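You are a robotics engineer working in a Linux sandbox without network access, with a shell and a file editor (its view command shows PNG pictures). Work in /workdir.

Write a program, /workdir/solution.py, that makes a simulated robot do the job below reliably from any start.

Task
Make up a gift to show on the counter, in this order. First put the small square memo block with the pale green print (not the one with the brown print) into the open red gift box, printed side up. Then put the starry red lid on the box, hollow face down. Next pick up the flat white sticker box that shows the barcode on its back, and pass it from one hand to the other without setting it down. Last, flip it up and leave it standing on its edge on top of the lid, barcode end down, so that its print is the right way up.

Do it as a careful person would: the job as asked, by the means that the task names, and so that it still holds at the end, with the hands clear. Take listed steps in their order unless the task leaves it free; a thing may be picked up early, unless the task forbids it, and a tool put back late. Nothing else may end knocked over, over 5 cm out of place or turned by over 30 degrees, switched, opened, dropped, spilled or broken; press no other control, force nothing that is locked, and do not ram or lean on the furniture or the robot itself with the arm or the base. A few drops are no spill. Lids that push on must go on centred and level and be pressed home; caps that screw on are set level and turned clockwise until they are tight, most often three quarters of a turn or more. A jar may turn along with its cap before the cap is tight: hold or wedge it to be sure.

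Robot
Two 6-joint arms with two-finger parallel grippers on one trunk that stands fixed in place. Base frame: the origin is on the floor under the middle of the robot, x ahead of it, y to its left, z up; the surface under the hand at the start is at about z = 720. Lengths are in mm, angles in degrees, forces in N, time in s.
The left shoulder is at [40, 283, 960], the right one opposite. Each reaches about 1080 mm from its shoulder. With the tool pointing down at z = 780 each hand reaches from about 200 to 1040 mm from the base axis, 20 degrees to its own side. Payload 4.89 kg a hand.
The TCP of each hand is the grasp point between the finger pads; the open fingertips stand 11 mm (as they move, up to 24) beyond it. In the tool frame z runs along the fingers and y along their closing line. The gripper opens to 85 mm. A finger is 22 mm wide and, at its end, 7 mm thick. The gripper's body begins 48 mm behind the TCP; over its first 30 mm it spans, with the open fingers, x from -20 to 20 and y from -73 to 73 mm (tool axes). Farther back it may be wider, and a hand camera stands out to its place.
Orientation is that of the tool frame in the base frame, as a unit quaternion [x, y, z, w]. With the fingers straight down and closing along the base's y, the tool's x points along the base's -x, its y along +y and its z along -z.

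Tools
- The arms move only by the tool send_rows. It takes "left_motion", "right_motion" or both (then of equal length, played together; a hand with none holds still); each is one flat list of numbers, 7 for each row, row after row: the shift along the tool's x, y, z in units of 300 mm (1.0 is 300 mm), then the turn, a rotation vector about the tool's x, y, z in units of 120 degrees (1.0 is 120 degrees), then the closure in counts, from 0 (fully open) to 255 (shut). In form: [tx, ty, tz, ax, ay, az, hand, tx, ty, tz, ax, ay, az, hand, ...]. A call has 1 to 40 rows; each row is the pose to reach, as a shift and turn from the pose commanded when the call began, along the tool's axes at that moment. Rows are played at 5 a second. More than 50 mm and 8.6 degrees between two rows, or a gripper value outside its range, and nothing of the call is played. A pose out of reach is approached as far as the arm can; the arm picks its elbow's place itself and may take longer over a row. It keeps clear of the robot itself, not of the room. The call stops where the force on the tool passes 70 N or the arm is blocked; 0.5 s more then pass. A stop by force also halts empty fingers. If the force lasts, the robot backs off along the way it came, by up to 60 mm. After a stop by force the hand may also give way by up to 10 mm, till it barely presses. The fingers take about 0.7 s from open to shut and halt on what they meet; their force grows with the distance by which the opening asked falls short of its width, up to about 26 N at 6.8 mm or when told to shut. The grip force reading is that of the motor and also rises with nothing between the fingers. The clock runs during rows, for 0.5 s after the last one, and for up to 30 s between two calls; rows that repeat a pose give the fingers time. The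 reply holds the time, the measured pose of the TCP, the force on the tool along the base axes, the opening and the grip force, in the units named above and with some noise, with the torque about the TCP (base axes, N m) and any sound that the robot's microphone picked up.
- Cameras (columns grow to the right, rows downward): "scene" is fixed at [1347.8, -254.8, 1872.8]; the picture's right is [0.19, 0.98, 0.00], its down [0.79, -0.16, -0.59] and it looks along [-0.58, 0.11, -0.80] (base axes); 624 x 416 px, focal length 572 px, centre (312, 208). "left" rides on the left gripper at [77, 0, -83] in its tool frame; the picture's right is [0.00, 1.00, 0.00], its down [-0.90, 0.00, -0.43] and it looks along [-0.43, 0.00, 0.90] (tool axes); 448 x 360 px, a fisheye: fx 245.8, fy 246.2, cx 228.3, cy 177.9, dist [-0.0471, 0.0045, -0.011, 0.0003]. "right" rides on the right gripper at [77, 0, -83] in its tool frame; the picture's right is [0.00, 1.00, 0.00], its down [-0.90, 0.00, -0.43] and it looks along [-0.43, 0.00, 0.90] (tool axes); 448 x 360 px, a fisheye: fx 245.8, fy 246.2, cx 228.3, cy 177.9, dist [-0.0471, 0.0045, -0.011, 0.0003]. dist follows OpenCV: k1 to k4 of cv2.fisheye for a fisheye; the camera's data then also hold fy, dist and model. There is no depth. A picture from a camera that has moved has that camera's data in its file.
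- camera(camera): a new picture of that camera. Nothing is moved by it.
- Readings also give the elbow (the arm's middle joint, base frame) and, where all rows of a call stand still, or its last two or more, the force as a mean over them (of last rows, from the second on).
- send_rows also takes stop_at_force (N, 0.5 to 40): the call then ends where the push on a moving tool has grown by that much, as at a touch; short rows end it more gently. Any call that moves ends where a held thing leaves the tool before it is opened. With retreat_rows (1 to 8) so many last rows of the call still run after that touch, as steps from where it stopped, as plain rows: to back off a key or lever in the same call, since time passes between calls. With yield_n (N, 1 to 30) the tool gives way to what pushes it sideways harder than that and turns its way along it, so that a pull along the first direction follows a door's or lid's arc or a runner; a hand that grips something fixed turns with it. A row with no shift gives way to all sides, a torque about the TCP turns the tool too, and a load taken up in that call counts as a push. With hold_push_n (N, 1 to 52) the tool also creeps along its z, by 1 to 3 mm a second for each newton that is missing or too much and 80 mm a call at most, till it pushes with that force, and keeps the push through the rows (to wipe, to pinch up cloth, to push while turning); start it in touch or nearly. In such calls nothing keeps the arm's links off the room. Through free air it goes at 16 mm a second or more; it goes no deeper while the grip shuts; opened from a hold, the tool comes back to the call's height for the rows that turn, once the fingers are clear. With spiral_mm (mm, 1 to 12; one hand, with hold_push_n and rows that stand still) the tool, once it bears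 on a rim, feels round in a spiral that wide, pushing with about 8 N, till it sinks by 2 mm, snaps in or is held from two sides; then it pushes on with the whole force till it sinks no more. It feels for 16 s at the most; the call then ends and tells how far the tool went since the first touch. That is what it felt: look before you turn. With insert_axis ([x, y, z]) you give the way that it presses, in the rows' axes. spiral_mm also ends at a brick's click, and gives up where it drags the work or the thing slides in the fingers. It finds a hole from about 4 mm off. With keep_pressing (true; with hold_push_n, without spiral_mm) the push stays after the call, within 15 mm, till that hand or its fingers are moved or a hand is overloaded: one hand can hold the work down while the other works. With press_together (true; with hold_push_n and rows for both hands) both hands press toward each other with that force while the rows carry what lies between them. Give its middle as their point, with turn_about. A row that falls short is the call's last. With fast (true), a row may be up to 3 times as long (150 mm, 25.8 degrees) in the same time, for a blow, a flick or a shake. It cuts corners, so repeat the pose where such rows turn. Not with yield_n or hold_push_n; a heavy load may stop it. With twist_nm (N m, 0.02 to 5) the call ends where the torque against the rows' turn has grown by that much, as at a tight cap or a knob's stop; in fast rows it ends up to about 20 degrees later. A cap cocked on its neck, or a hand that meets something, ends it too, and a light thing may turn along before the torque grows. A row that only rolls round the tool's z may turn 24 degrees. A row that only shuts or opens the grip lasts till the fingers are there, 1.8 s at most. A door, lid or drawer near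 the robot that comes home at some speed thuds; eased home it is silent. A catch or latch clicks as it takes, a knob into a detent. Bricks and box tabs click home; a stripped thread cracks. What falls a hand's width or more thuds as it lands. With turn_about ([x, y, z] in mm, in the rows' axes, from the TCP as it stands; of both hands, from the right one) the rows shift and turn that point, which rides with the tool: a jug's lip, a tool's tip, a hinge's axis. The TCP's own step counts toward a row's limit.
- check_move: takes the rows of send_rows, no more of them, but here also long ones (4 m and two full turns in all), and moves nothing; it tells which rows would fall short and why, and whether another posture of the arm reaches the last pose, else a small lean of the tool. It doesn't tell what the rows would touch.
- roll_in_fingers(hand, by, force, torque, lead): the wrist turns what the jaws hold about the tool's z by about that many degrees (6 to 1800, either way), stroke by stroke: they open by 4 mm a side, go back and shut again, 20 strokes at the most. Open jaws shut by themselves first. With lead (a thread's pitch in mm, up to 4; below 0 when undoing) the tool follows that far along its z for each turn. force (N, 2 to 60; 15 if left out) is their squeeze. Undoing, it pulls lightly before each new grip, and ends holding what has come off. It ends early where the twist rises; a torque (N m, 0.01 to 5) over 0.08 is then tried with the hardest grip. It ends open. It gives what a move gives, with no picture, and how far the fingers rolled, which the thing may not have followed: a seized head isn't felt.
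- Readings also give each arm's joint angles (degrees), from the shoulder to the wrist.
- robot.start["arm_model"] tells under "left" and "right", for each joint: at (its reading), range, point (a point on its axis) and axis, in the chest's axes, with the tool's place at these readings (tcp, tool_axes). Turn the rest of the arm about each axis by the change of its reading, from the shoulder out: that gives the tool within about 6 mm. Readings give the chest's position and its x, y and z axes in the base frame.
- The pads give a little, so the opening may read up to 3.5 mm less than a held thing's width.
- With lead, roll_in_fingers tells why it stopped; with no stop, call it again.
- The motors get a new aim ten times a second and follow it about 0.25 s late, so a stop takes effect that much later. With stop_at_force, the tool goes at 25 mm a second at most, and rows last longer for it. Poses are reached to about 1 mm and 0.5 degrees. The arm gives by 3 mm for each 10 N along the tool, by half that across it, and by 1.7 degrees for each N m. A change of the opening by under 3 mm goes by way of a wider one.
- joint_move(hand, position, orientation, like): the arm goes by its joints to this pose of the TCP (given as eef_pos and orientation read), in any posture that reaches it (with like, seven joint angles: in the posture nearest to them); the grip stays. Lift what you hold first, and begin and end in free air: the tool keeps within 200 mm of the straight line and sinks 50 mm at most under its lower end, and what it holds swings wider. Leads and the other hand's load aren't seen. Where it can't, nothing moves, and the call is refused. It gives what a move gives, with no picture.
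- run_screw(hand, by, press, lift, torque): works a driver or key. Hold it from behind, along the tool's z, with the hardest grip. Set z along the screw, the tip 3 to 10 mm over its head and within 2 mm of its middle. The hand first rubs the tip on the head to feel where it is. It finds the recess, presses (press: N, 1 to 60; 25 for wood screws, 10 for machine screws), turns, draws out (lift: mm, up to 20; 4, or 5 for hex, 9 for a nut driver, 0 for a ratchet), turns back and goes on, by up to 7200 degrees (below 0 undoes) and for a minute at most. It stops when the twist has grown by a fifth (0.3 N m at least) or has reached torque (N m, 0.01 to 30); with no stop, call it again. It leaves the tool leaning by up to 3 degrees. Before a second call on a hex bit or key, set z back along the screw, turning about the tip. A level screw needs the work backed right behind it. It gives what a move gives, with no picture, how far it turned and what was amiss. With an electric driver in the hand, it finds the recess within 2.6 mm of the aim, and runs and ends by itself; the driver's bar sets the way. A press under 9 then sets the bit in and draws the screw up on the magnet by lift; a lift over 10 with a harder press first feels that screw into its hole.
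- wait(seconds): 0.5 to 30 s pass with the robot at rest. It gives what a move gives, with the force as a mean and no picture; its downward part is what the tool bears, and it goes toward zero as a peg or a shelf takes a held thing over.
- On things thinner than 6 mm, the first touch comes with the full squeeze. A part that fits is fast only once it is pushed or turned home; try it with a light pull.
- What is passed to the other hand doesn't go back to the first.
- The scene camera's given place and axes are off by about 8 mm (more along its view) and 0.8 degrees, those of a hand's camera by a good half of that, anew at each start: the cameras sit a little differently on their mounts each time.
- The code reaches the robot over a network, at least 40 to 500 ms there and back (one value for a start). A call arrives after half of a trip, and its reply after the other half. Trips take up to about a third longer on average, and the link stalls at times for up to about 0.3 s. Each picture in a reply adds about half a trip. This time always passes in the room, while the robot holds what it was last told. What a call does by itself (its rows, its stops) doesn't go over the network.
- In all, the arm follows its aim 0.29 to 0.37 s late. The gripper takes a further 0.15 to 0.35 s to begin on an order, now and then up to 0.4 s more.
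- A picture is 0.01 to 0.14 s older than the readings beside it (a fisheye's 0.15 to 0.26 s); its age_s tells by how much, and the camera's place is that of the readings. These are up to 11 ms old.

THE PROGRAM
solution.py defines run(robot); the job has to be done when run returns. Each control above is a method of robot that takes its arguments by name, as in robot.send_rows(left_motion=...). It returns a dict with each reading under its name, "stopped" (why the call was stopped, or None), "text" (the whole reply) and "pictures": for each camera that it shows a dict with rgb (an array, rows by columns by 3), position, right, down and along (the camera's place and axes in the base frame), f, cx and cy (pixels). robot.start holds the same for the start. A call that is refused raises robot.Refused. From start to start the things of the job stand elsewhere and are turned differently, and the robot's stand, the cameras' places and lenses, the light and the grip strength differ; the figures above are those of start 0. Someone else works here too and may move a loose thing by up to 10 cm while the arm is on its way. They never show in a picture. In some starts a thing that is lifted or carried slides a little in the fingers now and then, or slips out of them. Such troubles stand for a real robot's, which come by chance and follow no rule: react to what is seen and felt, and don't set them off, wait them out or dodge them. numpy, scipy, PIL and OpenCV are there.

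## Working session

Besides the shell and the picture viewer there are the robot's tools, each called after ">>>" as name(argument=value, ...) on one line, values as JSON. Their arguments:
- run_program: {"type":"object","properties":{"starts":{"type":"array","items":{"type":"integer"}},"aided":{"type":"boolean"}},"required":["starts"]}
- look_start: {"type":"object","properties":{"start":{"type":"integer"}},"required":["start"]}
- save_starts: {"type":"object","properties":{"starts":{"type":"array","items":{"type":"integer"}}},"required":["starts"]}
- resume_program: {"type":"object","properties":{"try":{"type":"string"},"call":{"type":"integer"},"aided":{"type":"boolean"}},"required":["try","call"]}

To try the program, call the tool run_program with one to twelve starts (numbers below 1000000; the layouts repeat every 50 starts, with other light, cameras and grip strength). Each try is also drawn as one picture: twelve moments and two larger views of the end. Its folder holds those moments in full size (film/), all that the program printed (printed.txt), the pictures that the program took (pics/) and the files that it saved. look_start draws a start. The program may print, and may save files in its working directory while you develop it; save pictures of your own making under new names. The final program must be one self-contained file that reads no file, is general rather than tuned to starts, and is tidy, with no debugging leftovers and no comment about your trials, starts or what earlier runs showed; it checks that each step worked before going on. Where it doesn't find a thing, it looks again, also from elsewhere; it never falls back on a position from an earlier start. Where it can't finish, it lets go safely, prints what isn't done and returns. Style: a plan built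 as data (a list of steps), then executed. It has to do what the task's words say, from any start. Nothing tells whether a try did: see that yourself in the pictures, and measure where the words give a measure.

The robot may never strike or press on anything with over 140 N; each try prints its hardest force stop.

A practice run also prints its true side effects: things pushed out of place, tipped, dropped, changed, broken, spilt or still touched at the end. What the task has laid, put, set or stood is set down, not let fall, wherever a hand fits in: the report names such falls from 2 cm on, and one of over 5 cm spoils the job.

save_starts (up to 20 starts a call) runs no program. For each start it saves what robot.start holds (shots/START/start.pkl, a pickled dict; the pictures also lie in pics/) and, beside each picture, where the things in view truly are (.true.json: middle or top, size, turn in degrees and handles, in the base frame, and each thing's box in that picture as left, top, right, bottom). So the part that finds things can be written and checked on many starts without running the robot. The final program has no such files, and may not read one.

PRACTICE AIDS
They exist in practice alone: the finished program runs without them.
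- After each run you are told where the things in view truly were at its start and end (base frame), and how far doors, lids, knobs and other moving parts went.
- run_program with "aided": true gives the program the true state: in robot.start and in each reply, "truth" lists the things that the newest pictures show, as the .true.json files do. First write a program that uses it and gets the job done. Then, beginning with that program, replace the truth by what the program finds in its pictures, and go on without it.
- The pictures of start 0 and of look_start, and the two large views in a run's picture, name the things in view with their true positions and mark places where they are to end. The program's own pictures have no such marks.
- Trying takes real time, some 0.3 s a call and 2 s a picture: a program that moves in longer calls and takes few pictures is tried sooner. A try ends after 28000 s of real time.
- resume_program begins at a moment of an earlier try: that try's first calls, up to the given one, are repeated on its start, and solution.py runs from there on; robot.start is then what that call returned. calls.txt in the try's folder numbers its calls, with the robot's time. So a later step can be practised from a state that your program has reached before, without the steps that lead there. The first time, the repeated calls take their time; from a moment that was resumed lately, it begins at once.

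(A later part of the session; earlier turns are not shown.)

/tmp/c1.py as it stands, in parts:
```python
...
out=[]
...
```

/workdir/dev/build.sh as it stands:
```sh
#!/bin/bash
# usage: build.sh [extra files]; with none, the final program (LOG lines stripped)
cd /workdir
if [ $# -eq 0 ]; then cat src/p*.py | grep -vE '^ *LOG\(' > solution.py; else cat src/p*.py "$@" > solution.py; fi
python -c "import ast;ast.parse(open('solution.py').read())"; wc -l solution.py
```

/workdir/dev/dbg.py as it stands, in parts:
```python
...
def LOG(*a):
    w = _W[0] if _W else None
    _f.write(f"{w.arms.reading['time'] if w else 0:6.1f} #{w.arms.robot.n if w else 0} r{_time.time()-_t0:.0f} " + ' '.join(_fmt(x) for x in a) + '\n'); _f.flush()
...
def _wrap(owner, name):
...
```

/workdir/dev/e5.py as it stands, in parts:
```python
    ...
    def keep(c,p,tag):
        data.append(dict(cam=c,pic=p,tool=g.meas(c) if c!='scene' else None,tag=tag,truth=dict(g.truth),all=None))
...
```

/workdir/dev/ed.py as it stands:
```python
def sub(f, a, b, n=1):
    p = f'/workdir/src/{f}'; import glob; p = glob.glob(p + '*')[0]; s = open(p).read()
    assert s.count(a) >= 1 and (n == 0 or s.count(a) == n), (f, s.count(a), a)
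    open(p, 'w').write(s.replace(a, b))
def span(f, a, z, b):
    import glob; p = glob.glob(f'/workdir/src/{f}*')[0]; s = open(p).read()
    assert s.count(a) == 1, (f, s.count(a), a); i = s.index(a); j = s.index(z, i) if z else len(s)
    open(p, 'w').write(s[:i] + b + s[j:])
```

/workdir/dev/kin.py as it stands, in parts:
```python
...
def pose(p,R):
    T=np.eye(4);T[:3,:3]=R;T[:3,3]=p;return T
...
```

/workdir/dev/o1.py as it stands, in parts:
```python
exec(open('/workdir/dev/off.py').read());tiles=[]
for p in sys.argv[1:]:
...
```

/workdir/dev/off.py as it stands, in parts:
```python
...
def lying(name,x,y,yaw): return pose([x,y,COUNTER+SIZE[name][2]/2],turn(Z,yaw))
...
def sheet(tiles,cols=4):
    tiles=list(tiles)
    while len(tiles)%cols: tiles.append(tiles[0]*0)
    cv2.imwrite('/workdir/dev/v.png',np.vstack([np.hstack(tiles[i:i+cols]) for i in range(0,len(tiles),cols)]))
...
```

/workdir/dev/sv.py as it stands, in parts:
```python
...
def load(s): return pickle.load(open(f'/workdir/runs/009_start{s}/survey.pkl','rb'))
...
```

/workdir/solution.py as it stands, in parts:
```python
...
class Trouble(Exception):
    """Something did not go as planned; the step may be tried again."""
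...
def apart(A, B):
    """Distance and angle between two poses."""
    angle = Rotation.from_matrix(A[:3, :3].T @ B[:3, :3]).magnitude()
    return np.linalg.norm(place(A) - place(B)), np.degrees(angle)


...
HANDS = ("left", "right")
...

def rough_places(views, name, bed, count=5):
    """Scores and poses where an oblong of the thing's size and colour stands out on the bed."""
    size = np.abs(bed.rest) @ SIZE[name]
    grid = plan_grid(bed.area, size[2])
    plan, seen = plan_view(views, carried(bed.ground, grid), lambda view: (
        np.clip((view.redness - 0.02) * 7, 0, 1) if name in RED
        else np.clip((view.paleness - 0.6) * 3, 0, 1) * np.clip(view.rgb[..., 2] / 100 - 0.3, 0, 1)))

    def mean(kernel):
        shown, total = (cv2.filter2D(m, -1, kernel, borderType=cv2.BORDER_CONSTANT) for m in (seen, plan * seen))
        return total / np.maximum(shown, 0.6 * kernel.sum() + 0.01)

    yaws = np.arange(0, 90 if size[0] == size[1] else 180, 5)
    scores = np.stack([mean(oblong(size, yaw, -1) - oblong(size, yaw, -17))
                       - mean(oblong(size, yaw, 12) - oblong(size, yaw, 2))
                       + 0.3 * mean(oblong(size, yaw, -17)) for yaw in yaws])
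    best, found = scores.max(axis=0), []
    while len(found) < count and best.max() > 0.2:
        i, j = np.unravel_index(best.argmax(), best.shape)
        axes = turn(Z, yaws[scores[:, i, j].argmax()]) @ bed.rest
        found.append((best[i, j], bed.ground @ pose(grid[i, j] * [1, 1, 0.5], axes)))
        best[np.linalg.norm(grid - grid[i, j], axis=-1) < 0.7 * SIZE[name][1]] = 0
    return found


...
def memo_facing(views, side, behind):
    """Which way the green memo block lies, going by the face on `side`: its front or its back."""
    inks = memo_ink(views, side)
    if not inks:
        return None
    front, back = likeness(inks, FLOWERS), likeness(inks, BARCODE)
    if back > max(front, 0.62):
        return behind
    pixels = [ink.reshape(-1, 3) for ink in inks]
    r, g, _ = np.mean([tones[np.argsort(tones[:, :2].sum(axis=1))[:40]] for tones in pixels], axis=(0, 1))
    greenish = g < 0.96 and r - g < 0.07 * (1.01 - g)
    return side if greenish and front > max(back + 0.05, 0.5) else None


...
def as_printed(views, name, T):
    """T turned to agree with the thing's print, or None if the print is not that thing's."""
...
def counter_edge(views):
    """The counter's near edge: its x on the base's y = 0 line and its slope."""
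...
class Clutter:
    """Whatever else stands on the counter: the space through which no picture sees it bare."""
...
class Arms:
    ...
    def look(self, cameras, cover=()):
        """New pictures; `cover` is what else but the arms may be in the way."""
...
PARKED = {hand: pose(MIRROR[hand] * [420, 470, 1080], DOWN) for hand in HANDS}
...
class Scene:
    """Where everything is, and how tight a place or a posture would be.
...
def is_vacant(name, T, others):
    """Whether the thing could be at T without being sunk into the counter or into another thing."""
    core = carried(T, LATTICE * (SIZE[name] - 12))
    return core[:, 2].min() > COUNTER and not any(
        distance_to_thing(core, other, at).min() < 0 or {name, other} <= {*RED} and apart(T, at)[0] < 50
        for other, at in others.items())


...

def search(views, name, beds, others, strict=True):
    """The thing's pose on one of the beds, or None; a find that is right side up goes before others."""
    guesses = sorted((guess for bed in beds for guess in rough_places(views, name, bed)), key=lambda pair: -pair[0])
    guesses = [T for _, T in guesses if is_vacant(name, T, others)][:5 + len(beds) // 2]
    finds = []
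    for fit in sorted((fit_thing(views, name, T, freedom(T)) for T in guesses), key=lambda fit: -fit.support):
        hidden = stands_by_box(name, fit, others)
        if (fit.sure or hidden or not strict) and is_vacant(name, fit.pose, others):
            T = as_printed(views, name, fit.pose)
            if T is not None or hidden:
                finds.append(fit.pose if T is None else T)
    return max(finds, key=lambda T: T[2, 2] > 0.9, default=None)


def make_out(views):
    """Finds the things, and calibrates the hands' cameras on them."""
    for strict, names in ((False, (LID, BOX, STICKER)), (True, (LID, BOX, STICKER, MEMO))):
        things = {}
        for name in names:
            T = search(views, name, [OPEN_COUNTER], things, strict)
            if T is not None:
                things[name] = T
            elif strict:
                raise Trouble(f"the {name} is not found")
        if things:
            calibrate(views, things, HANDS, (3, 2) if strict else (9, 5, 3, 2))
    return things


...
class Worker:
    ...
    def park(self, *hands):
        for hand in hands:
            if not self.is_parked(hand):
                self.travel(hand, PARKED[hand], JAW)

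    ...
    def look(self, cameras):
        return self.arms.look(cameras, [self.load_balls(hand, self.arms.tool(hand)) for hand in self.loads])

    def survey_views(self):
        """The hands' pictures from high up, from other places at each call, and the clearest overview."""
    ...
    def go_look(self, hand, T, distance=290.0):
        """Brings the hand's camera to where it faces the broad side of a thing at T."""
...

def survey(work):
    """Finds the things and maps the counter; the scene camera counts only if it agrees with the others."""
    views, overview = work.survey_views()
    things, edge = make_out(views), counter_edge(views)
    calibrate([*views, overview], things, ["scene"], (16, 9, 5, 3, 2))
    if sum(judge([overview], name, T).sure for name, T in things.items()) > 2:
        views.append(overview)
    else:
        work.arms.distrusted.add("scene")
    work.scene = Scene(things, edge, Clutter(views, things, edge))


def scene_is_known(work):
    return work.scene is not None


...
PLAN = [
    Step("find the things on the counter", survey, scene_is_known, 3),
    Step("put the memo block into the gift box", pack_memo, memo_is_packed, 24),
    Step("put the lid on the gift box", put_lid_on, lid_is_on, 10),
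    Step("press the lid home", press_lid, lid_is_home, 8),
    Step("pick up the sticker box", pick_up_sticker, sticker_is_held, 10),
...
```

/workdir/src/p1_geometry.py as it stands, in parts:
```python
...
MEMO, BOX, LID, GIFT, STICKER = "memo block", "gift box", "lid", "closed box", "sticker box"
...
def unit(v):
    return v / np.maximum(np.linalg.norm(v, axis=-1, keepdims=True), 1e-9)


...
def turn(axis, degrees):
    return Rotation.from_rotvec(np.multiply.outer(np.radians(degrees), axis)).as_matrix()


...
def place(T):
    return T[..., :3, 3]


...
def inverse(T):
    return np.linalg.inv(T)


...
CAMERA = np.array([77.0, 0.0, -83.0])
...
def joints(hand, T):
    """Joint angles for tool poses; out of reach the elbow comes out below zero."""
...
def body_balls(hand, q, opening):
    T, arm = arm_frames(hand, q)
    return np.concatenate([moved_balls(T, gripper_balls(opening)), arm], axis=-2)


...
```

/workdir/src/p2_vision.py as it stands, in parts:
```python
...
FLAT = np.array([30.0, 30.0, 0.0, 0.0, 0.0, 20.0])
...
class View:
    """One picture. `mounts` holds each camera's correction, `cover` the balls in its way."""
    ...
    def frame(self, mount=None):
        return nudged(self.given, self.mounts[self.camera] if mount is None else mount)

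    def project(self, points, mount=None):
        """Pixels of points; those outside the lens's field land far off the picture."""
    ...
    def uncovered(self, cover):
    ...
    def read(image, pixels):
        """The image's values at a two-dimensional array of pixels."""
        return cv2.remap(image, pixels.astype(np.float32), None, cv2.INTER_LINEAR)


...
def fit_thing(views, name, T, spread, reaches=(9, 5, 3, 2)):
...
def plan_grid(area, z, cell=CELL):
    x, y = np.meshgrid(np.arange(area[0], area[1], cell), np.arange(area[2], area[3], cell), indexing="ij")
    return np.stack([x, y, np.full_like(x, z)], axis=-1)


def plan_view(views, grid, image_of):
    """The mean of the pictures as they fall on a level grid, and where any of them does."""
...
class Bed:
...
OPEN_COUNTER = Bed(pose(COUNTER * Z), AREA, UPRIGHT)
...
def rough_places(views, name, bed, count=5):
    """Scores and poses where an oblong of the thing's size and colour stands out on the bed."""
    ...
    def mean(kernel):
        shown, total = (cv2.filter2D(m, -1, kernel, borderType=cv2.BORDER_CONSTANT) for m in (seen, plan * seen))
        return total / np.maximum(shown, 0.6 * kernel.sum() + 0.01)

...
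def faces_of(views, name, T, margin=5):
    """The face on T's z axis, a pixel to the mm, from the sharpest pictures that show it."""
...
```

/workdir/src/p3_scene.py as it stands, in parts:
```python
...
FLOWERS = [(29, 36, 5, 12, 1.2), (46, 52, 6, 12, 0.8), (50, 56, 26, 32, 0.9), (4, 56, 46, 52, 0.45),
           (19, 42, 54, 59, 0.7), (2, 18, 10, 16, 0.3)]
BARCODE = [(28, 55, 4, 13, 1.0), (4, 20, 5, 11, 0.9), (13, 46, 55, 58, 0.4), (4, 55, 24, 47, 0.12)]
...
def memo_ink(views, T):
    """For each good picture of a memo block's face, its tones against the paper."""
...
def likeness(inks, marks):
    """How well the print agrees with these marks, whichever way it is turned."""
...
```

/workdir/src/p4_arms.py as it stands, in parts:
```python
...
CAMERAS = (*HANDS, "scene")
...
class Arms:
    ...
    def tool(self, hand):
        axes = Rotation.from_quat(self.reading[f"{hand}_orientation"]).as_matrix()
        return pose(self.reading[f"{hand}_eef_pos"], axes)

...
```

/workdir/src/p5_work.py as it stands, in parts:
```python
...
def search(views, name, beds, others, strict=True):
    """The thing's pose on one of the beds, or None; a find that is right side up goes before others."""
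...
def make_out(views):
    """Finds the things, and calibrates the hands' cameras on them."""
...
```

```bash
cd /workdir; ls runs/030_start44/pics | tr '\n' ' ' | cut -c1-1500; echo; ls runs/030_start44/film; cat runs/030_start44/pics/$(ls runs/030_start44/pics | grep json | head -1); mkdir -p dev/keep; for s in 40 41 42 43 44 45 46 47 48 49; do cp -r runs/030_start$s/pics dev/keep/030_$s; done; du -sh dev/keep
```

```text
000_left.json 000_left.png 000_right.json 000_right.png 000_scene.json 000_scene.png 005_left.json 005_left.png 006_right.json 006_right.png 007_scene.json 007_scene.png 011_left.json 011_left.png 012_right.json 012_right.png 013_scene.json 013_scene.png 016_left.json 016_left.png 018_right.json 018_right.png 019_scene.json 019_scene.png 023_left.json 023_left.png 024_right.json 024_right.png 025_scene.json 025_scene.png 029_left.json 029_left.png 030_right.json 030_right.png 031_scene.json 031_scene.png 035_left.json 035_left.png 036_right.json 036_right.png 037_scene.json 037_scene.png 041_scene.json 041_scene.png 046_left.json 046_left.png 047_right.json 047_right.png 049_scene.json 049_scene.png 053_left.json 053_left.png 054_right.json 054_right.png 055_scene.json 055_scene.png 058_left.json 058_left.png 060_right.json 060_right.png 061_scene.json 061_scene.png 065_left.json 065_left.png 066_right.json 066_right.png 067_scene.json 067_scene.png 071_left.json 071_left.png 072_right.json 072_right.png 073_scene.json 073_scene.png 077_left.json 077_left.png 078_right.json 078_right.png 079_scene.json 079_scene.png 083_scene.json 083_scene.png 088_left.json 088_left.png 089_right.json 089_right.png 090_scene.json 090_scene.png 093_left.json 093_left.png 094_right.json 094_right.png 095_scene.json 095_scene.png 098_left.json 098_left.png 099_right.json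 099_right.png 100_scene.json 100_scene.png 103_left.json 103_left.png 104_right.json 104_right.png 105_scene.json 105_scene.p

00_0s.png
01_29s.png
02_68s.png
03_96s.png
04_137s.png
05_197s.png
06_262s.png
07_331s.png
08_395s.png
09_459s.png
10_544s.png
11_594s.png
{"position": [451.6, 186.6, 1064.3], "right": [0.0004, 1.0, -0.0003], "down": [0.9031, -0.0002, 0.4295], "along": [0.4295, -0.0004, -0.9031], "f": 245.8, "cx": 228.3, "cy": 177.9, "fy": 246.2, "dist": [-0.0471, 0.0045, -0.011, 0.0003], "model": "fisheye", "age_s": 0.211}179M	dev/keep
```

```bash
cd /workdir; export OMP_NUM_THREADS=1 OPENBLAS_NUM_THREADS=1; cat > dev/verify.py <<'E'
exec(open('/workdir/dev/off.py').read())
def shots(run):
    M={c:np.zeros(6) for c in CAMERAS};out=[]
    for f in sorted(glob.glob(f'/workdir/runs/{run}/pics/*.png')):
        n,cam=f.split('/')[-1][:-4].split('_');j=json.load(open(f[:-3]+'json'));j['rgb']=cv2.imread(f)[...,::-1]
        out.append((int(n),View(cam,j,M,np.zeros((0,4)))))
    return out
def aim(v,p):
    r=np.array(p)-place(v.frame());return np.linalg.norm(r),unit(r)@v.frame()[:3,2]
def tile(im,txt,w=250,h=250):
    t=cv2.resize(np.uint8(im[...,::-1]),(w,h),interpolation=cv2.INTER_CUBIC);cv2.putText(t,txt,(3,15),0,.5,(0,0,0),3);cv2.putText(t,txt,(3,15),0,.5,(255,255,255),1);return t
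def verify(tag,D):
    A,B,C,E=[],[],[],[]
    for s,(box,st,yaw) in D.items():
        S=shots(f'{tag}_start{s}');nums={n for n,v in S}
        sc=[n for n,v in S if v.camera=='scene']
        c=[(n,v) for i,(n,v) in enumerate(S[:-1]) if v.camera!='scene' and S[i+1][1].camera!='scene' and 240<aim(v,[*box,750])[0]<300 and aim(v,[*box,750])[1]>.95]
        n,v=c[0];g=plan_grid((box[0]-60,box[0]+60,box[1]-60,box[1]+60),746.,.5);A.append(tile(v.read(v.rgb,v.project(g)),f'{s} #{n}'))
        n,v=max([(n,v) for n,v in S[-3:] if v.camera!='scene'],key=lambda t:aim(t[1],[*st,856])[1]-aim(t[1],[*st,856])[0]/2000)
        u=turn(Z,yaw)@X;u=u*np.sign(np.cross(np.array([*st,856])-place(v.frame()),Z)@u)
        a,b=np.meshgrid(np.arange(-100,100,.8),np.arange(95,-105,-.8));g=np.array([*st,856])+a[...,None]*u+b[...,None]*Z
        B.append(tile(v.read(v.rgb,v.project(g)),f'{s} #{n}'))
        sv=[(n,v) for n,v in S if v.camera=='scene']
        # the pictures of the free hand at the meeting and at the lid
        lp=[(n,v) for n,v in S[:-3] if v.camera=='left'][-1];rp=[(n,v) for n,v in S[:-3] if v.camera=='right'][-1]
        for L,(n,v) in zip((C,E),sorted([lp,rp],key=lambda t:t[0])):
            k,w=min(sv,key=lambda t:abs(t[0]-n-1));p=w.project(np.array([[(st[0]+650)/2,st[1]/2,900.]]))[0]
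            L.append(tile(cv2.getRectSubPix(np.uint8(w.rgb),(290,290),tuple(map(float,p))),f'{s} #{k}'))
    for name,(P,Q) in (('a',(A,B)),('b',(C,E))):
        T=[]
        for i in range(0,len(P),5):
            for L in (P,Q): T+=L[i:i+5]+[P[0]*0]*(5-len(L[i:i+5]))
        cv2.imwrite(f'/workdir/dev/check_{tag}{name}.png',np.vstack([np.hstack(T[i:i+5]) for i in range(0,len(T),5)]))
E
cat > /tmp/v2.py <<'E'
exec(open('/workdir/dev/verify.py').read())
verify('030',{40:((687,-21),(727,-19),-54),41:((584,122),(585,126),-8),42:((693,65),(691,66),-10),43:((705,18),(707,18),-118),44:((696,63),(697,63),10),45:((649,31),(650,33),-33),46:((911,-40),(912,-38),7),47:((719,-24),(722,-23),-25),48:((721,4),(723,5),-105),49:((705,-62),(704,-60),9)})
E
python /tmp/v2.py
```

```text
(no output)
```

View /workdir/dev/check_030a.png

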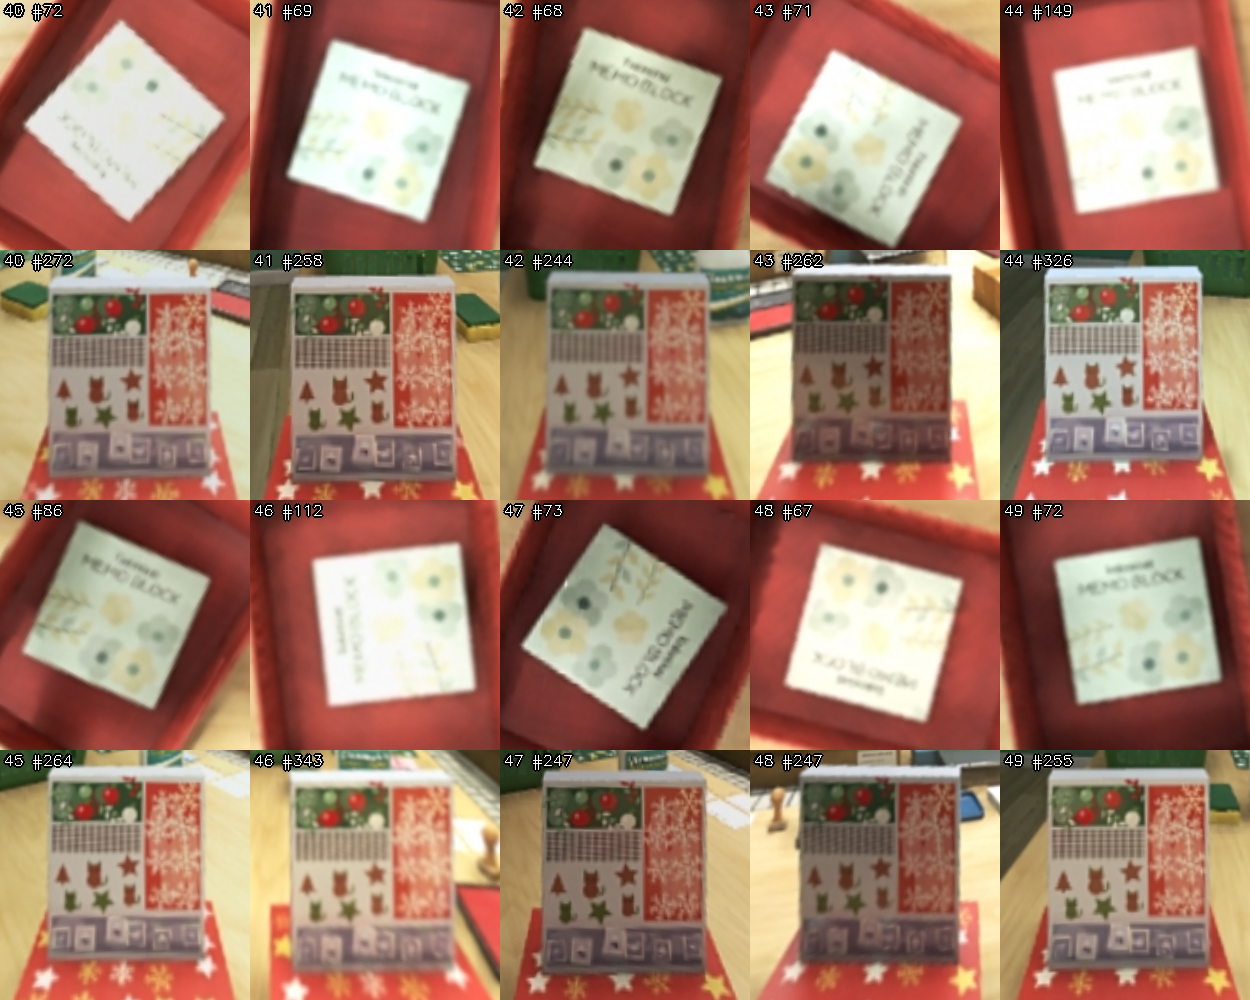

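View /workdir/dev/check_030b.png

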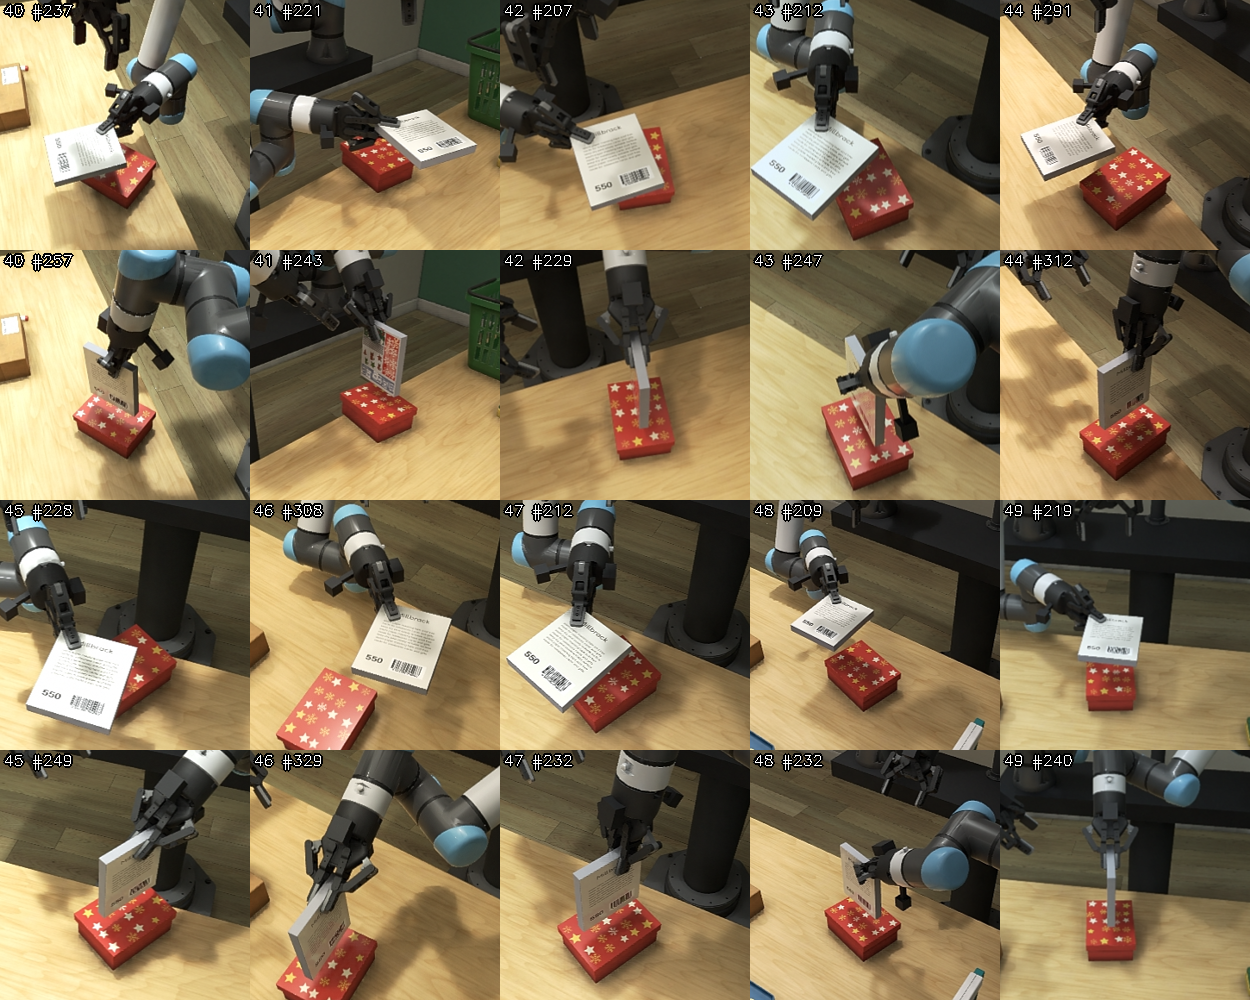

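```bash
cd /workdir; export OMP_NUM_THREADS=1 OPENBLAS_NUM_THREADS=1; cat > dev/s44.py <<'E'
exec(open('/workdir/dev/verify.py').read())
np.set_printoptions(suppress=True,linewidth=200,precision=2)
CAM=pose(CAMERA,np.stack([[0,1,0],[-.903,0,-.43],[-.43,0,.903]],axis=1))
def survey_of(run,k):
    S=[v for n,v in shots(run) if n>0 and v.camera!='scene'][12*k:12*k+12]
    for a,b in zip(S[::2],S[1::2]):
        cover=np.concatenate([body_balls(v.camera,joints(v.camera,v.given@inverse(CAM)),85.) for v in (a,b)])
        for v in (a,b): v.clear=v.uncovered(cover)
    return S
def metrics(inks):
    if not inks: return None
    front, back = likeness(inks, FLOWERS), likeness(inks, BARCODE)
    pixels = [ink.reshape(-1, 3) for ink in inks]
    r, g, _ = np.mean([tones[np.argsort(tones[:, :2].sum(axis=1))[:40]] for tones in pixels], axis=(0, 1))
    return np.array([front,back,r,g,(r-g)/(1.01-g)]).round(3).tolist()
if __name__=='__main__':
    T=[]
    for k in range(3):
        V=survey_of('030_start44',k)
        try: print(k,{n:place(t) for n,t in make_out(V).items()})
        except Trouble as e: print(k,e)
        print('  rough',[(round(float(s),2),place(t)[:2]) for s,t in rough_places(V,MEMO,OPEN_COUNTER,12)])
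        f=fit_thing(V,MEMO,lying(MEMO,999,74,141),FLAT);print('  at truth',place(f.pose),f.support,f.firmness,metrics(memo_ink(V,f.pose)))
        g=plan_grid((880,1160,-60,220),742.,1.)
        T+=[tile(x,str(k),200,200) for x in faces_of(V,MEMO,f.pose)]+[tile(np.stack([plan_view(V,g,lambda v:v.rgb[...,c].copy())[0] for c in range(3)],-1),'plan',200,200)]
    sheet(T,4)
E
python dev/s44.py
```

```text
0 the memo block is not found
  rough [(0.74, array([652., 260.])), (0.74, array([728., 260.])), (0.74, array([1184.,   64.])), (0.72, array([1000.,   72.])), (0.72, array([728., 200.])), (0.71, array([648., 200.])), (0.71, array([1128., -228.])), (0.56, array([1112.,  444.])), (0.53, array([1184.,  116.])), (0.5, array([1116., -136.])), (0.49, array([ 948., -424.])), (0.46, array([1156., -348.]))]
  at truth [998.13  73.62 731.  ] 0.9298597194388778 217 [0.609000027179718, 0.3540000021457672, 0.9789999723434448, 0.9850000143051147, -0.25200000405311584]
1 the memo block is not found
  rough [(0.74, array([728., 260.])), (0.73, array([1000.,   72.])), (0.73, array([648., 260.])), (0.72, array([1184.,   64.])), (0.71, array([728., 200.])), (0.71, array([648., 200.])), (0.71, array([1128., -228.])), (0.53, array([1184.,  116.])), (0.53, array([ 952., -424.])), (0.49, array([1120., -136.])), (0.47, array([1116.,  440.])), (0.46, array([1156., -352.]))]
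  at truth [998.17  73.63 731.  ] 0.9696969696969697 237 [0.753000020980835, 0.5070000290870667, 0.9570000171661377, 0.9679999947547913, -0.25099998712539673]
2 {'lid': array([ 684.88, -432.32,  730.  ]), 'gift box': array([695.29,  62.93, 750.  ]), 'sticker box': array([689.77, 229.75, 729.  ]), 'memo block': array([998.49,  73.55, 731.  ])}
  rough [(0.77, array([996.,  72.])), (0.76, array([1184.,   72.])), (0.75, array([728., 256.])), (0.74, array([648., 256.])), (0.72, array([728., 200.])), (0.72, array([652., 200.])), (0.71, array([1128., -228.])), (0.55, array([1112.,  444.])), (0.5, array([1116., -136.])), (0.49, array([1184.,  124.])), (0.49, array([1116.,  528.])), (0.48, array([1116.,  -64.]))]
  at truth [998.34  73.58 731.  ] 0.980276134122288 244 [0.7379999756813049, 0.48100000619888306, 0.9089999794960022, 0.9290000200271606, -0.2549999952316284]
```

View /workdir/dev/v.png

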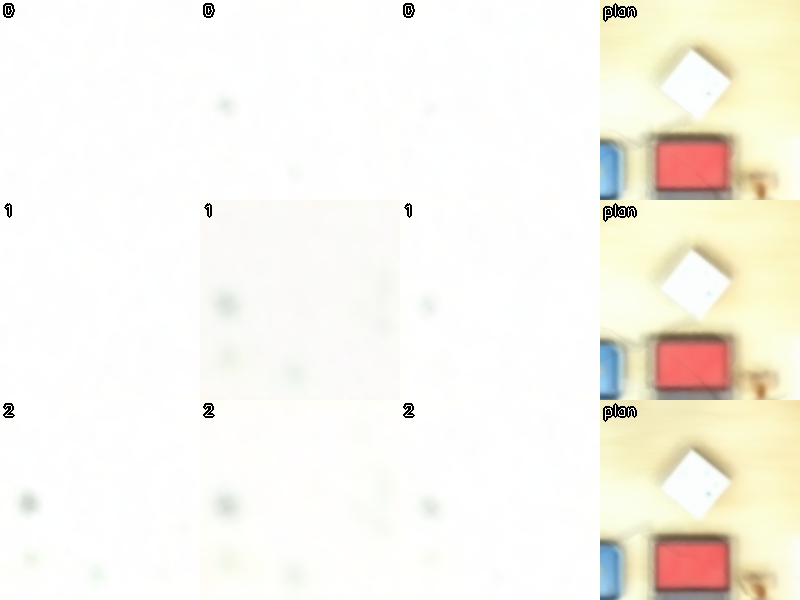

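```bash
cd /workdir; export OMP_NUM_THREADS=1 OPENBLAS_NUM_THREADS=1; cat > /tmp/v3.py <<'E'
exec(open('/workdir/dev/s44.py').read().split("if __name__")[0])
T=[]
def add(run,n,v): T.append(tile(v.rgb,f'{run[-2:]} #{n} {v.camera}',336,270))
S=shots('030_start44');n,v=[(n,v) for n,v in S if v.camera!='scene' and n>0][36]
f=fit_thing([v],MEMO,lying(MEMO,999,74,141),FLAT);print('44 close',n,aim(v,[999,74,742]),f.support,metrics(memo_ink([v],f.pose)));add('44',n,v)
for run in ('030_start45','030_start46'):
    S=shots(run);L=[(n,v) for n,v in S if n>0][19:];print(run,[(n,v.camera[0]) for n,v in L[:12]])
    sc=[(n,v) for n,v in L if v.camera=='scene'][:2]
    for n,v in sc:
        p=v.project(np.array([[790,-80,740.]]))[0];T.append(tile(cv2.getRectSubPix(np.uint8(v.rgb),(280,225),tuple(map(float,p))),f'{run[-2:]} #{n}',336,270))
    for n,v in [(n,v) for n,v in L if v.camera!='scene'][:4]:
        t=search([v],MEMO,[OPEN_COUNTER],{});print('  ',n,None if t is None else (place(t),t[2,2]))
S=shots('030_start43');print([(n,v.camera[0]) for n,v in S[-16:]])
for n,v in (S[-10],S[-9],S[-6]): add('43',n,v)
sheet(T,4)
E
python /tmp/v3.py
```

```text
44 close 125 (np.float64(209.29730050815274), np.float64(0.9972218055920943)) 1.0 [0.6899999976158142, 0.38600000739097595, 0.828000009059906, 0.8790000081062317, -0.38600000739097595]
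030_start45 [(45, 'r'), (46, 's'), (57, 'r'), (58, 's'), (62, 'r'), (63, 's'), (74, 'r'), (75, 's'), (86, 'r'), (91, 'r'), (98, 'l'), (108, 'l')]
   45 (array([826.4, -90.5, 731. ]), np.float64(0.9999999999999999))
   57 (array([ 813.74, -155.42,  731.  ]), np.float64(0.9999999999999999))
   62 (array([ 813.41, -156.39,  731.  ]), np.float64(0.9999999999999997))
   74 None
030_start46 [(47, 'l'), (48, 's'), (68, 'l'), (76, 'r'), (81, 's'), (86, 'l'), (87, 's'), (100, 'l'), (101, 's'), (112, 'l'), (116, 'l'), (123, 'r')]
   47 (array([ 691.67, -166.78,  731.  ]), np.float64(1.0))
   68 None
   76 (array([ 708.51, -160.55,  731.  ]), np.float64(0.9999999999999998))
   86 (array([ 710.99, -157.35,  731.  ]), np.float64(0.9999999999999999))
[(195, 'l'), (196, 's'), (211, 'l'), (212, 's'), (229, 'r'), (230, 's'), (232, 'r'), (233, 's'), (243, 'r'), (244, 's'), (246, 'r'), (247, 's'), (252, 'r'), (261, 'l'), (262, 'r'), (263, 's')]
```

View /workdir/dev/v.png

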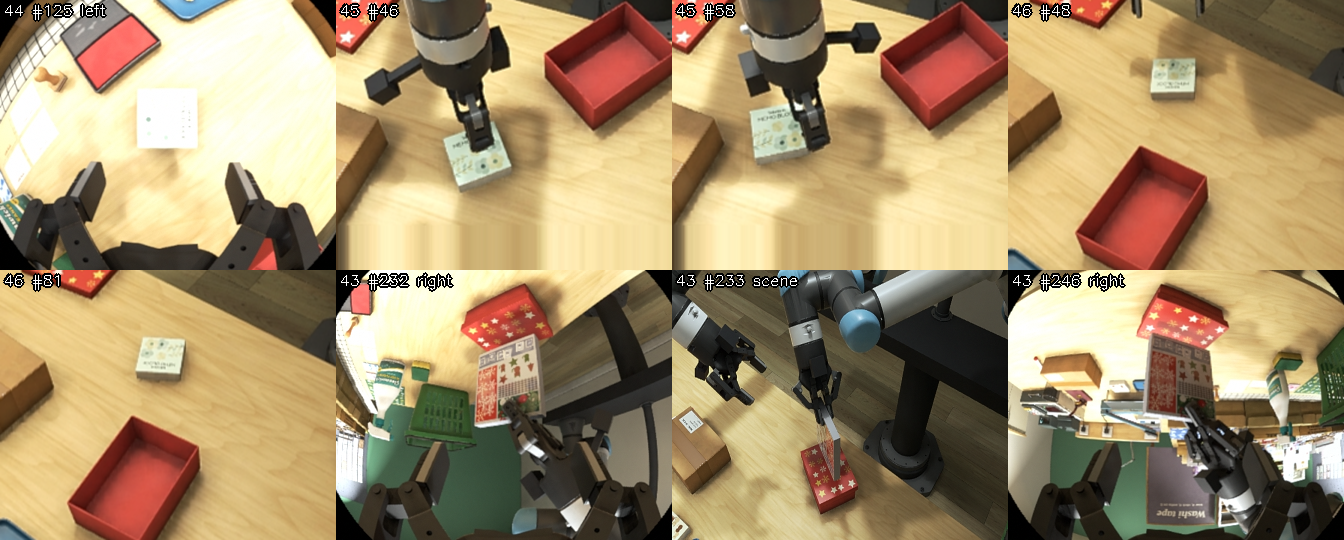

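```bash
cd /workdir; export OMP_NUM_THREADS=1 OPENBLAS_NUM_THREADS=1; cat > /tmp/e.py <<'E'
exec(open('/workdir/dev/ed.py').read())
sub('p2','def rough_places(views, name, bed, count=5):','def rough_places(views, name, bed, count):')
sub('p3','greenish = g < 0.96 and','greenish = g < 0.98 and')
sub('p5','''def search(views, name, beds, others, strict=True):
    """The thing's pose on one of the beds, or None; a find that is right side up goes before others."""
    guesses = sorted((guess for bed in beds for guess in rough_places(views, name, bed)), key=lambda pair: -pair[0])
    guesses = [T for _, T in guesses if is_vacant(name, T, others)][:5 + len(beds) // 2]
    finds = []
    for fit in sorted((fit_thing(views, name, T, freedom(T)) for T in guesses), key=lambda fit: -fit.support):
''','''def candidates(views, name, beds, others):
    """Fits of the thing where something of its size and colour stands out on the beds, the best first."""
    guesses = [guess for bed in beds for guess in rough_places(views, name, bed, max(5, 12 // len(beds)))]
    guesses = [T for _, T in sorted(guesses, key=lambda pair: -pair[0]) if is_vacant(name, T, others)]
    fits = [fit_thing(views, name, T, freedom(T)) for T in guesses[:5 + len(beds) // 2]]
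    return sorted(fits, key=lambda fit: -fit.support)


def search(views, name, beds, others, strict=True):
    """The thing's pose on one of the beds, or None; a find that is right side up goes before others."""
    finds = []
    for fit in candidates(views, name, beds, others):
''')
sub('p5','''    """Finds the things, and calibrates the hands' cameras on them."""''','''    """Finds the things, the memo block only if its print is legible, and calibrates the hands' cameras on them."""''')
sub('p5','''            elif strict:
''','''            elif strict and name != MEMO:
''')
sub('p8','''def survey(work):
    """Finds the things and maps the counter; the scene camera counts only if it agrees with the others."""
    views, overview = work.survey_views()
    things, edge = make_out(views), counter_edge(views)
''','''def seek_memo_closely(work, views):
    """Reads the print of each white square from close by, where bright light washes out less of it."""
    squares = [fit.pose for fit in candidates(views, MEMO, [OPEN_COUNTER], work.scene.things) if fit.sure]
    for square, hand in sorted(product(squares, HANDS), key=lambda pair: apart(pair[0], PARKED[pair[1]])[0]):
        work.go_look(hand, square, 210)
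        T = as_printed(work.look([hand]), MEMO, square)
        work.park(hand)
        if T is not None:
            return T
    raise Trouble("the memo block is not found")


def survey(work):
    """Finds the things and maps the counter; the scene camera counts only if it agrees with the others."""
    if work.scene:
        work.park(*HANDS)
    views, overview = work.survey_views()
    things, edge = make_out(views), counter_edge(views)
    if MEMO not in things:
        work.scene = Scene(things, edge, Clutter(views, things, edge))
        things[MEMO] = seek_memo_closely(work, views)
''')
sub('p8','''    return work.scene is not None
''','''    return work.scene is not None and MEMO in work.scene.things
''')
E
python /tmp/e.py
cat > dev/blind.py <<'E'
# ---- development only: the survey never reads the memo's print, to exercise the close look
_mo = make_out
def make_out(views):
    things = _mo(views); LOG('survey read memo', MEMO in things); things.pop(MEMO, None)
    LOG('squares', [f.pose for f in candidates(views, MEMO, [OPEN_COUNTER], things) if f.sure]); return things
_wrap(globals(), 'seek_memo_closely')
del PLAN[1:-1]
E
dev/build.sh dev/dbg.py dev/blind.py
```

```text
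2360 solution.py
```

>>> run_program(starts=[44,14,29,46,41,6], aided=true)

```text
start 44: the program ran to its end; ended at 207 s after 57 calls; force stops 0; side effects: none; picture: runs/031_start44/film.png
truly, at the start (base frame, mm): memo block middle [999.0, 74.0, 731.0], turned 141.0 degrees; red gift box top [696.0, 63.0, 721.0], turned 10.0 degrees; gift box lid middle [685.0, -431.0, 730.0], turned -82.0 degrees; red gift box middle [696.0, 63.0, 750.0], turned 10.0 degrees; winter sticker box middle [691.0, 230.0, 729.0], turned -90.0 degrees; shopping basket right handle middle [781.0, 503.0, 954.0], turned to 90.0 degrees (shut 90.0, open -12.0); parcel middle [960.0, -370.0, 755.0], turned -93.0 degrees
truly, at the end (base frame, mm): memo block middle [999.0, 74.0, 731.0], turned 141.0 degrees; red gift box top [696.0, 63.0, 721.0], turned 10.0 degrees; gift box lid middle [685.0, -431.0, 730.0], turned -82.0 degrees; red gift box middle [696.0, 63.0, 750.0], turned 10.0 degrees; winter sticker box middle [691.0, 230.0, 729.0], turned -90.0 degrees; shopping basket right handle middle [781.0, 503.0, 954.0], turned to 90.0 degrees (shut 90.0, open -12.0)
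truly, parts that move: shopping basket right handle turns from 90 (shut) to -12 (open) degrees: 90 at the start, 90 to 90 on the way, 90 at the end; spray bottle trigger turns from 0 (shut) to 20 (open) degrees: -0 at the start, -0 to -0 on the way, -0 at the end; shopping basket left handle turns from 90 (shut) to -12 (open) degrees: 90 at the start, 90 to 90 on the way, 90 at the end; sealer time dial turns from -60 (shut) to 60 (open) degrees: -60 at the start, -60 to -60 on the way, -60 at the end; sealer arm turns from -18 (shut) to 0 (open) degrees: -18 at the start, -18 to -18 on the way, -18 at the end; embossing lever turns from -30 (shut) to 0 (open) degrees: -30 at the start, -30 to -30 on the way, -30 at the end
The gift is made up.

start 14: the program ran to its end; ended at 60 s after 41 calls; force stops 0; side effects: none; picture: runs/031_start14/film.png
truly, at the start (base frame, mm): memo block middle [1027.0, -214.0, 731.0], turned -73.0 degrees; red gift box top [924.0, -12.0, 721.0], turned -22.0 degrees; gift box lid middle [738.0, -145.0, 730.0], turned -94.0 degrees; red gift box middle [924.0, -12.0, 750.0], turned -22.0 degrees; winter sticker box middle [691.0, 180.0, 729.0], turned -90.0 degrees; shopping basket right handle middle [781.0, 453.0, 954.0], turned to 90.0 degrees (shut 90.0, open -12.0); spray bottle trigger middle [978.0, 325.0, 945.0], turned to -0.0 degrees (shut 0.0, open 20.0); parcel middle [960.0, -420.0, 755.0], turned -93.0 degrees; sponge middle [905.0, 320.0, 736.0]
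truly, at the end (base frame, mm): memo block middle [1027.0, -214.0, 731.0], turned -73.0 degrees; red gift box top [924.0, -12.0, 721.0], turned -22.0 degrees; gift box lid middle [738.0, -145.0, 730.0], turned -94.0 degrees; red gift box middle [924.0, -12.0, 750.0], turned -22.0 degrees; winter sticker box middle [691.0, 180.0, 729.0], turned -90.0 degrees; shopping basket right handle middle [781.0, 453.0, 954.0], turned to 90.0 degrees (shut 90.0, open -12.0)
truly, parts that move: shopping basket right handle turns from 90 (shut) to -12 (open) degrees: 90 at the start, 90 to 90 on the way, 90 at the end; spray bottle trigger turns from 0 (shut) to 20 (open) degrees: -0 at the start, -0 to -0 on the way, -0 at the end; shopping basket left handle turns from 90 (shut) to -12 (open) degrees: 90 at the start, 90 to 90 on the way, 90 at the end; sealer arm turns from -18 (shut) to 0 (open) degrees: -18 at the start, -18 to -18 on the way, -18 at the end
The gift is made up.

start 29: the program ran to its end; ended at 65 s after 40 calls; force stops 0; side effects: none; picture: runs/031_start29/film.png
truly, at the start (base frame, mm): memo block middle [1007.0, 133.0, 731.0], turned 0.0 degrees; red gift box top [824.0, 95.0, 721.0], turned 150.0 degrees; gift box lid middle [722.0, -157.0, 730.0], turned 169.0 degrees; red gift box middle [824.0, 95.0, 750.0], turned 150.0 degrees; winter sticker box middle [691.0, 280.0, 729.0], turned -90.0 degrees; shopping basket right handle middle [781.0, 553.0, 954.0], turned to 90.0 degrees (shut 90.0, open -12.0); spray bottle trigger middle [978.0, 425.0, 945.0], turned to -0.0 degrees (shut 0.0, open 20.0); sponge middle [905.0, 420.0, 736.0]; shopping basket middle [780.0, 715.0, 835.0], turned -90.0 degrees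; spray bottle middle [1015.0, 425.0, 855.0], turned 0.0 degrees
truly, at the end (base frame, mm): memo block middle [1007.0, 133.0, 731.0], turned 0.0 degrees; red gift box top [824.0, 95.0, 721.0], turned 150.0 degrees; gift box lid middle [722.0, -157.0, 730.0], turned 169.0 degrees; red gift box middle [824.0, 95.0, 750.0], turned 150.0 degrees; winter sticker box middle [691.0, 280.0, 729.0], turned -90.0 degrees
truly, parts that move: shopping basket right handle turns from 90 (shut) to -12 (open) degrees: 90 at the start, 90 to 90 on the way, 90 at the end; spray bottle trigger turns from 0 (shut) to 20 (open) degrees: -0 at the start, -0 to -0 on the way, -0 at the end; shopping basket left handle turns from 90 (shut) to -12 (open) degrees: 90 at the start, 90 to 90 on the way, 90 at the end
The gift is made up.

start 46: the program ran to its end; ended at 68 s after 40 calls; force stops 0; side effects: none; picture: runs/031_start46/film.png
truly, at the start (base frame, mm): memo block middle [692.0, -165.0, 731.0], turned -55.0 degrees; red gift box top [911.0, -40.0, 721.0], turned 6.0 degrees; gift box lid middle [622.0, -436.0, 730.0], turned -83.0 degrees; red gift box middle [911.0, -40.0, 750.0], turned 6.0 degrees; winter sticker box middle [641.0, 230.0, 729.0], turned -90.0 degrees; shopping basket right handle middle [731.0, 503.0, 954.0], turned to 90.0 degrees (shut 90.0, open -12.0); spray bottle trigger middle [928.0, 375.0, 945.0], turned to -0.0 degrees (shut 0.0, open 20.0); sponge middle [855.0, 370.0, 736.0]; spray bottle middle [965.0, 375.0, 855.0], turned 0.0 degrees; parcel middle [910.0, -370.0, 755.0], turned -93.0 degrees; shopping basket middle [730.0, 665.0, 835.0], turned -90.0 degrees
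truly, at the end (base frame, mm): memo block middle [692.0, -165.0, 731.0], turned -55.0 degrees; red gift box top [911.0, -40.0, 721.0], turned 6.0 degrees; gift box lid middle [622.0, -436.0, 730.0], turned -83.0 degrees; red gift box middle [911.0, -40.0, 750.0], turned 6.0 degrees; winter sticker box middle [641.0, 230.0, 729.0], turned -90.0 degrees; shopping basket right handle middle [731.0, 503.0, 954.0], turned to 90.0 degrees (shut 90.0, open -12.0); shopping basket middle [730.0, 665.0, 835.0], turned -90.0 degrees
truly, parts that move: shopping basket right handle turns from 90 (shut) to -12 (open) degrees: 90 at the start, 90 to 90 on the way, 90 at the end; spray bottle trigger turns from 0 (shut) to 20 (open) degrees: -0 at the start, -0 to -0 on the way, -0 at the end; shopping basket left handle turns from 90 (shut) to -12 (open) degrees: 90 at the start, 90 to 90 on the way, 90 at the end
The gift is made up.

start 41: the program ran to its end; ended at 65 s after 40 calls; force stops 0; side effects: none; picture: runs/031_start41/film.png
truly, at the start (base frame, mm): memo block middle [674.0, -9.0, 731.0], turned 118.0 degrees; red gift box top [584.0, 122.0, 721.0], turned 172.0 degrees; gift box lid middle [651.0, -303.0, 730.0], turned -102.0 degrees; red gift box middle [584.0, 122.0, 750.0], turned 172.0 degrees; winter sticker box middle [591.0, 280.0, 729.0], turned -90.0 degrees; shopping basket right handle middle [681.0, 553.0, 954.0], turned to 90.0 degrees (shut 90.0, open -12.0); spray bottle trigger middle [878.0, 425.0, 945.0], turned to -0.0 degrees (shut 0.0, open 20.0); sponge middle [805.0, 420.0, 736.0]; spray bottle middle [915.0, 425.0, 855.0], turned 0.0 degrees; shopping basket middle [680.0, 715.0, 835.0], turned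 -90.0 degrees; parcel middle [860.0, -320.0, 755.0], turned -93.0 degrees
truly, at the end (base frame, mm): memo block middle [674.0, -9.0, 731.0], turned 118.0 degrees; red gift box top [584.0, 122.0, 721.0], turned 172.0 degrees; gift box lid middle [651.0, -303.0, 730.0], turned -102.0 degrees; red gift box middle [584.0, 122.0, 750.0], turned 172.0 degrees; winter sticker box middle [591.0, 280.0, 729.0], turned -90.0 degrees; shopping basket right handle middle [681.0, 553.0, 954.0], turned to 90.0 degrees (shut 90.0, open -12.0); shopping basket middle [680.0, 715.0, 835.0], turned -90.0 degrees
truly, parts that move: shopping basket right handle turns from 90 (shut) to -12 (open) degrees: 90 at the start, 90 to 90 on the way, 90 at the end; spray bottle trigger turns from 0 (shut) to 20 (open) degrees: -0 at the start, -0 to -0 on the way, -0 at the end; shopping basket left handle turns from 90 (shut) to -12 (open) degrees: 90 at the start, 90 to 90 on the way, 90 at the end
The gift is made up.

start 6: the program ran to its end; ended at 58 s after 40 calls; force stops 0; side effects: none; picture: runs/031_start6/film.png
truly, at the start (base frame, mm): memo block middle [789.0, 192.0, 731.0], turned -28.0 degrees; red gift box top [637.0, 111.0, 721.0], turned 94.0 degrees; gift box lid middle [651.0, -222.0, 730.0], turned -105.0 degrees; red gift box middle [637.0, 111.0, 750.0], turned 94.0 degrees; winter sticker box middle [591.0, 280.0, 729.0], turned -90.0 degrees; shopping basket right handle middle [681.0, 553.0, 954.0], turned to 90.0 degrees (shut 90.0, open -12.0); spray bottle trigger middle [878.0, 425.0, 945.0], turned to -0.0 degrees (shut 0.0, open 20.0); parcel middle [860.0, -320.0, 755.0], turned -93.0 degrees; sponge middle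 [805.0, 420.0, 736.0]; shopping basket middle [680.0, 715.0, 835.0], turned -90.0 degrees
truly, at the end (base frame, mm): memo block middle [789.0, 192.0, 731.0], turned -28.0 degrees; red gift box top [637.0, 111.0, 721.0], turned 94.0 degrees; gift box lid middle [651.0, -222.0, 730.0], turned -105.0 degrees; red gift box middle [637.0, 111.0, 750.0], turned 94.0 degrees; winter sticker box middle [591.0, 280.0, 729.0], turned -90.0 degrees; shopping basket right handle middle [681.0, 553.0, 954.0], turned to 90.0 degrees (shut 90.0, open -12.0); shopping basket middle [680.0, 715.0, 835.0], turned -90.0 degrees
truly, parts that move: shopping basket right handle turns from 90 (shut) to -12 (open) degrees: 90 at the start, 90 to 90 on the way, 90 at the end; spray bottle trigger turns from 0 (shut) to 20 (open) degrees: -0 at the start, -0 to -0 on the way, -0 at the end; shopping basket left handle turns from 90 (shut) to -12 (open) degrees: 90 at the start, 90 to 90 on the way, 90 at the end
The gift is made up.
```

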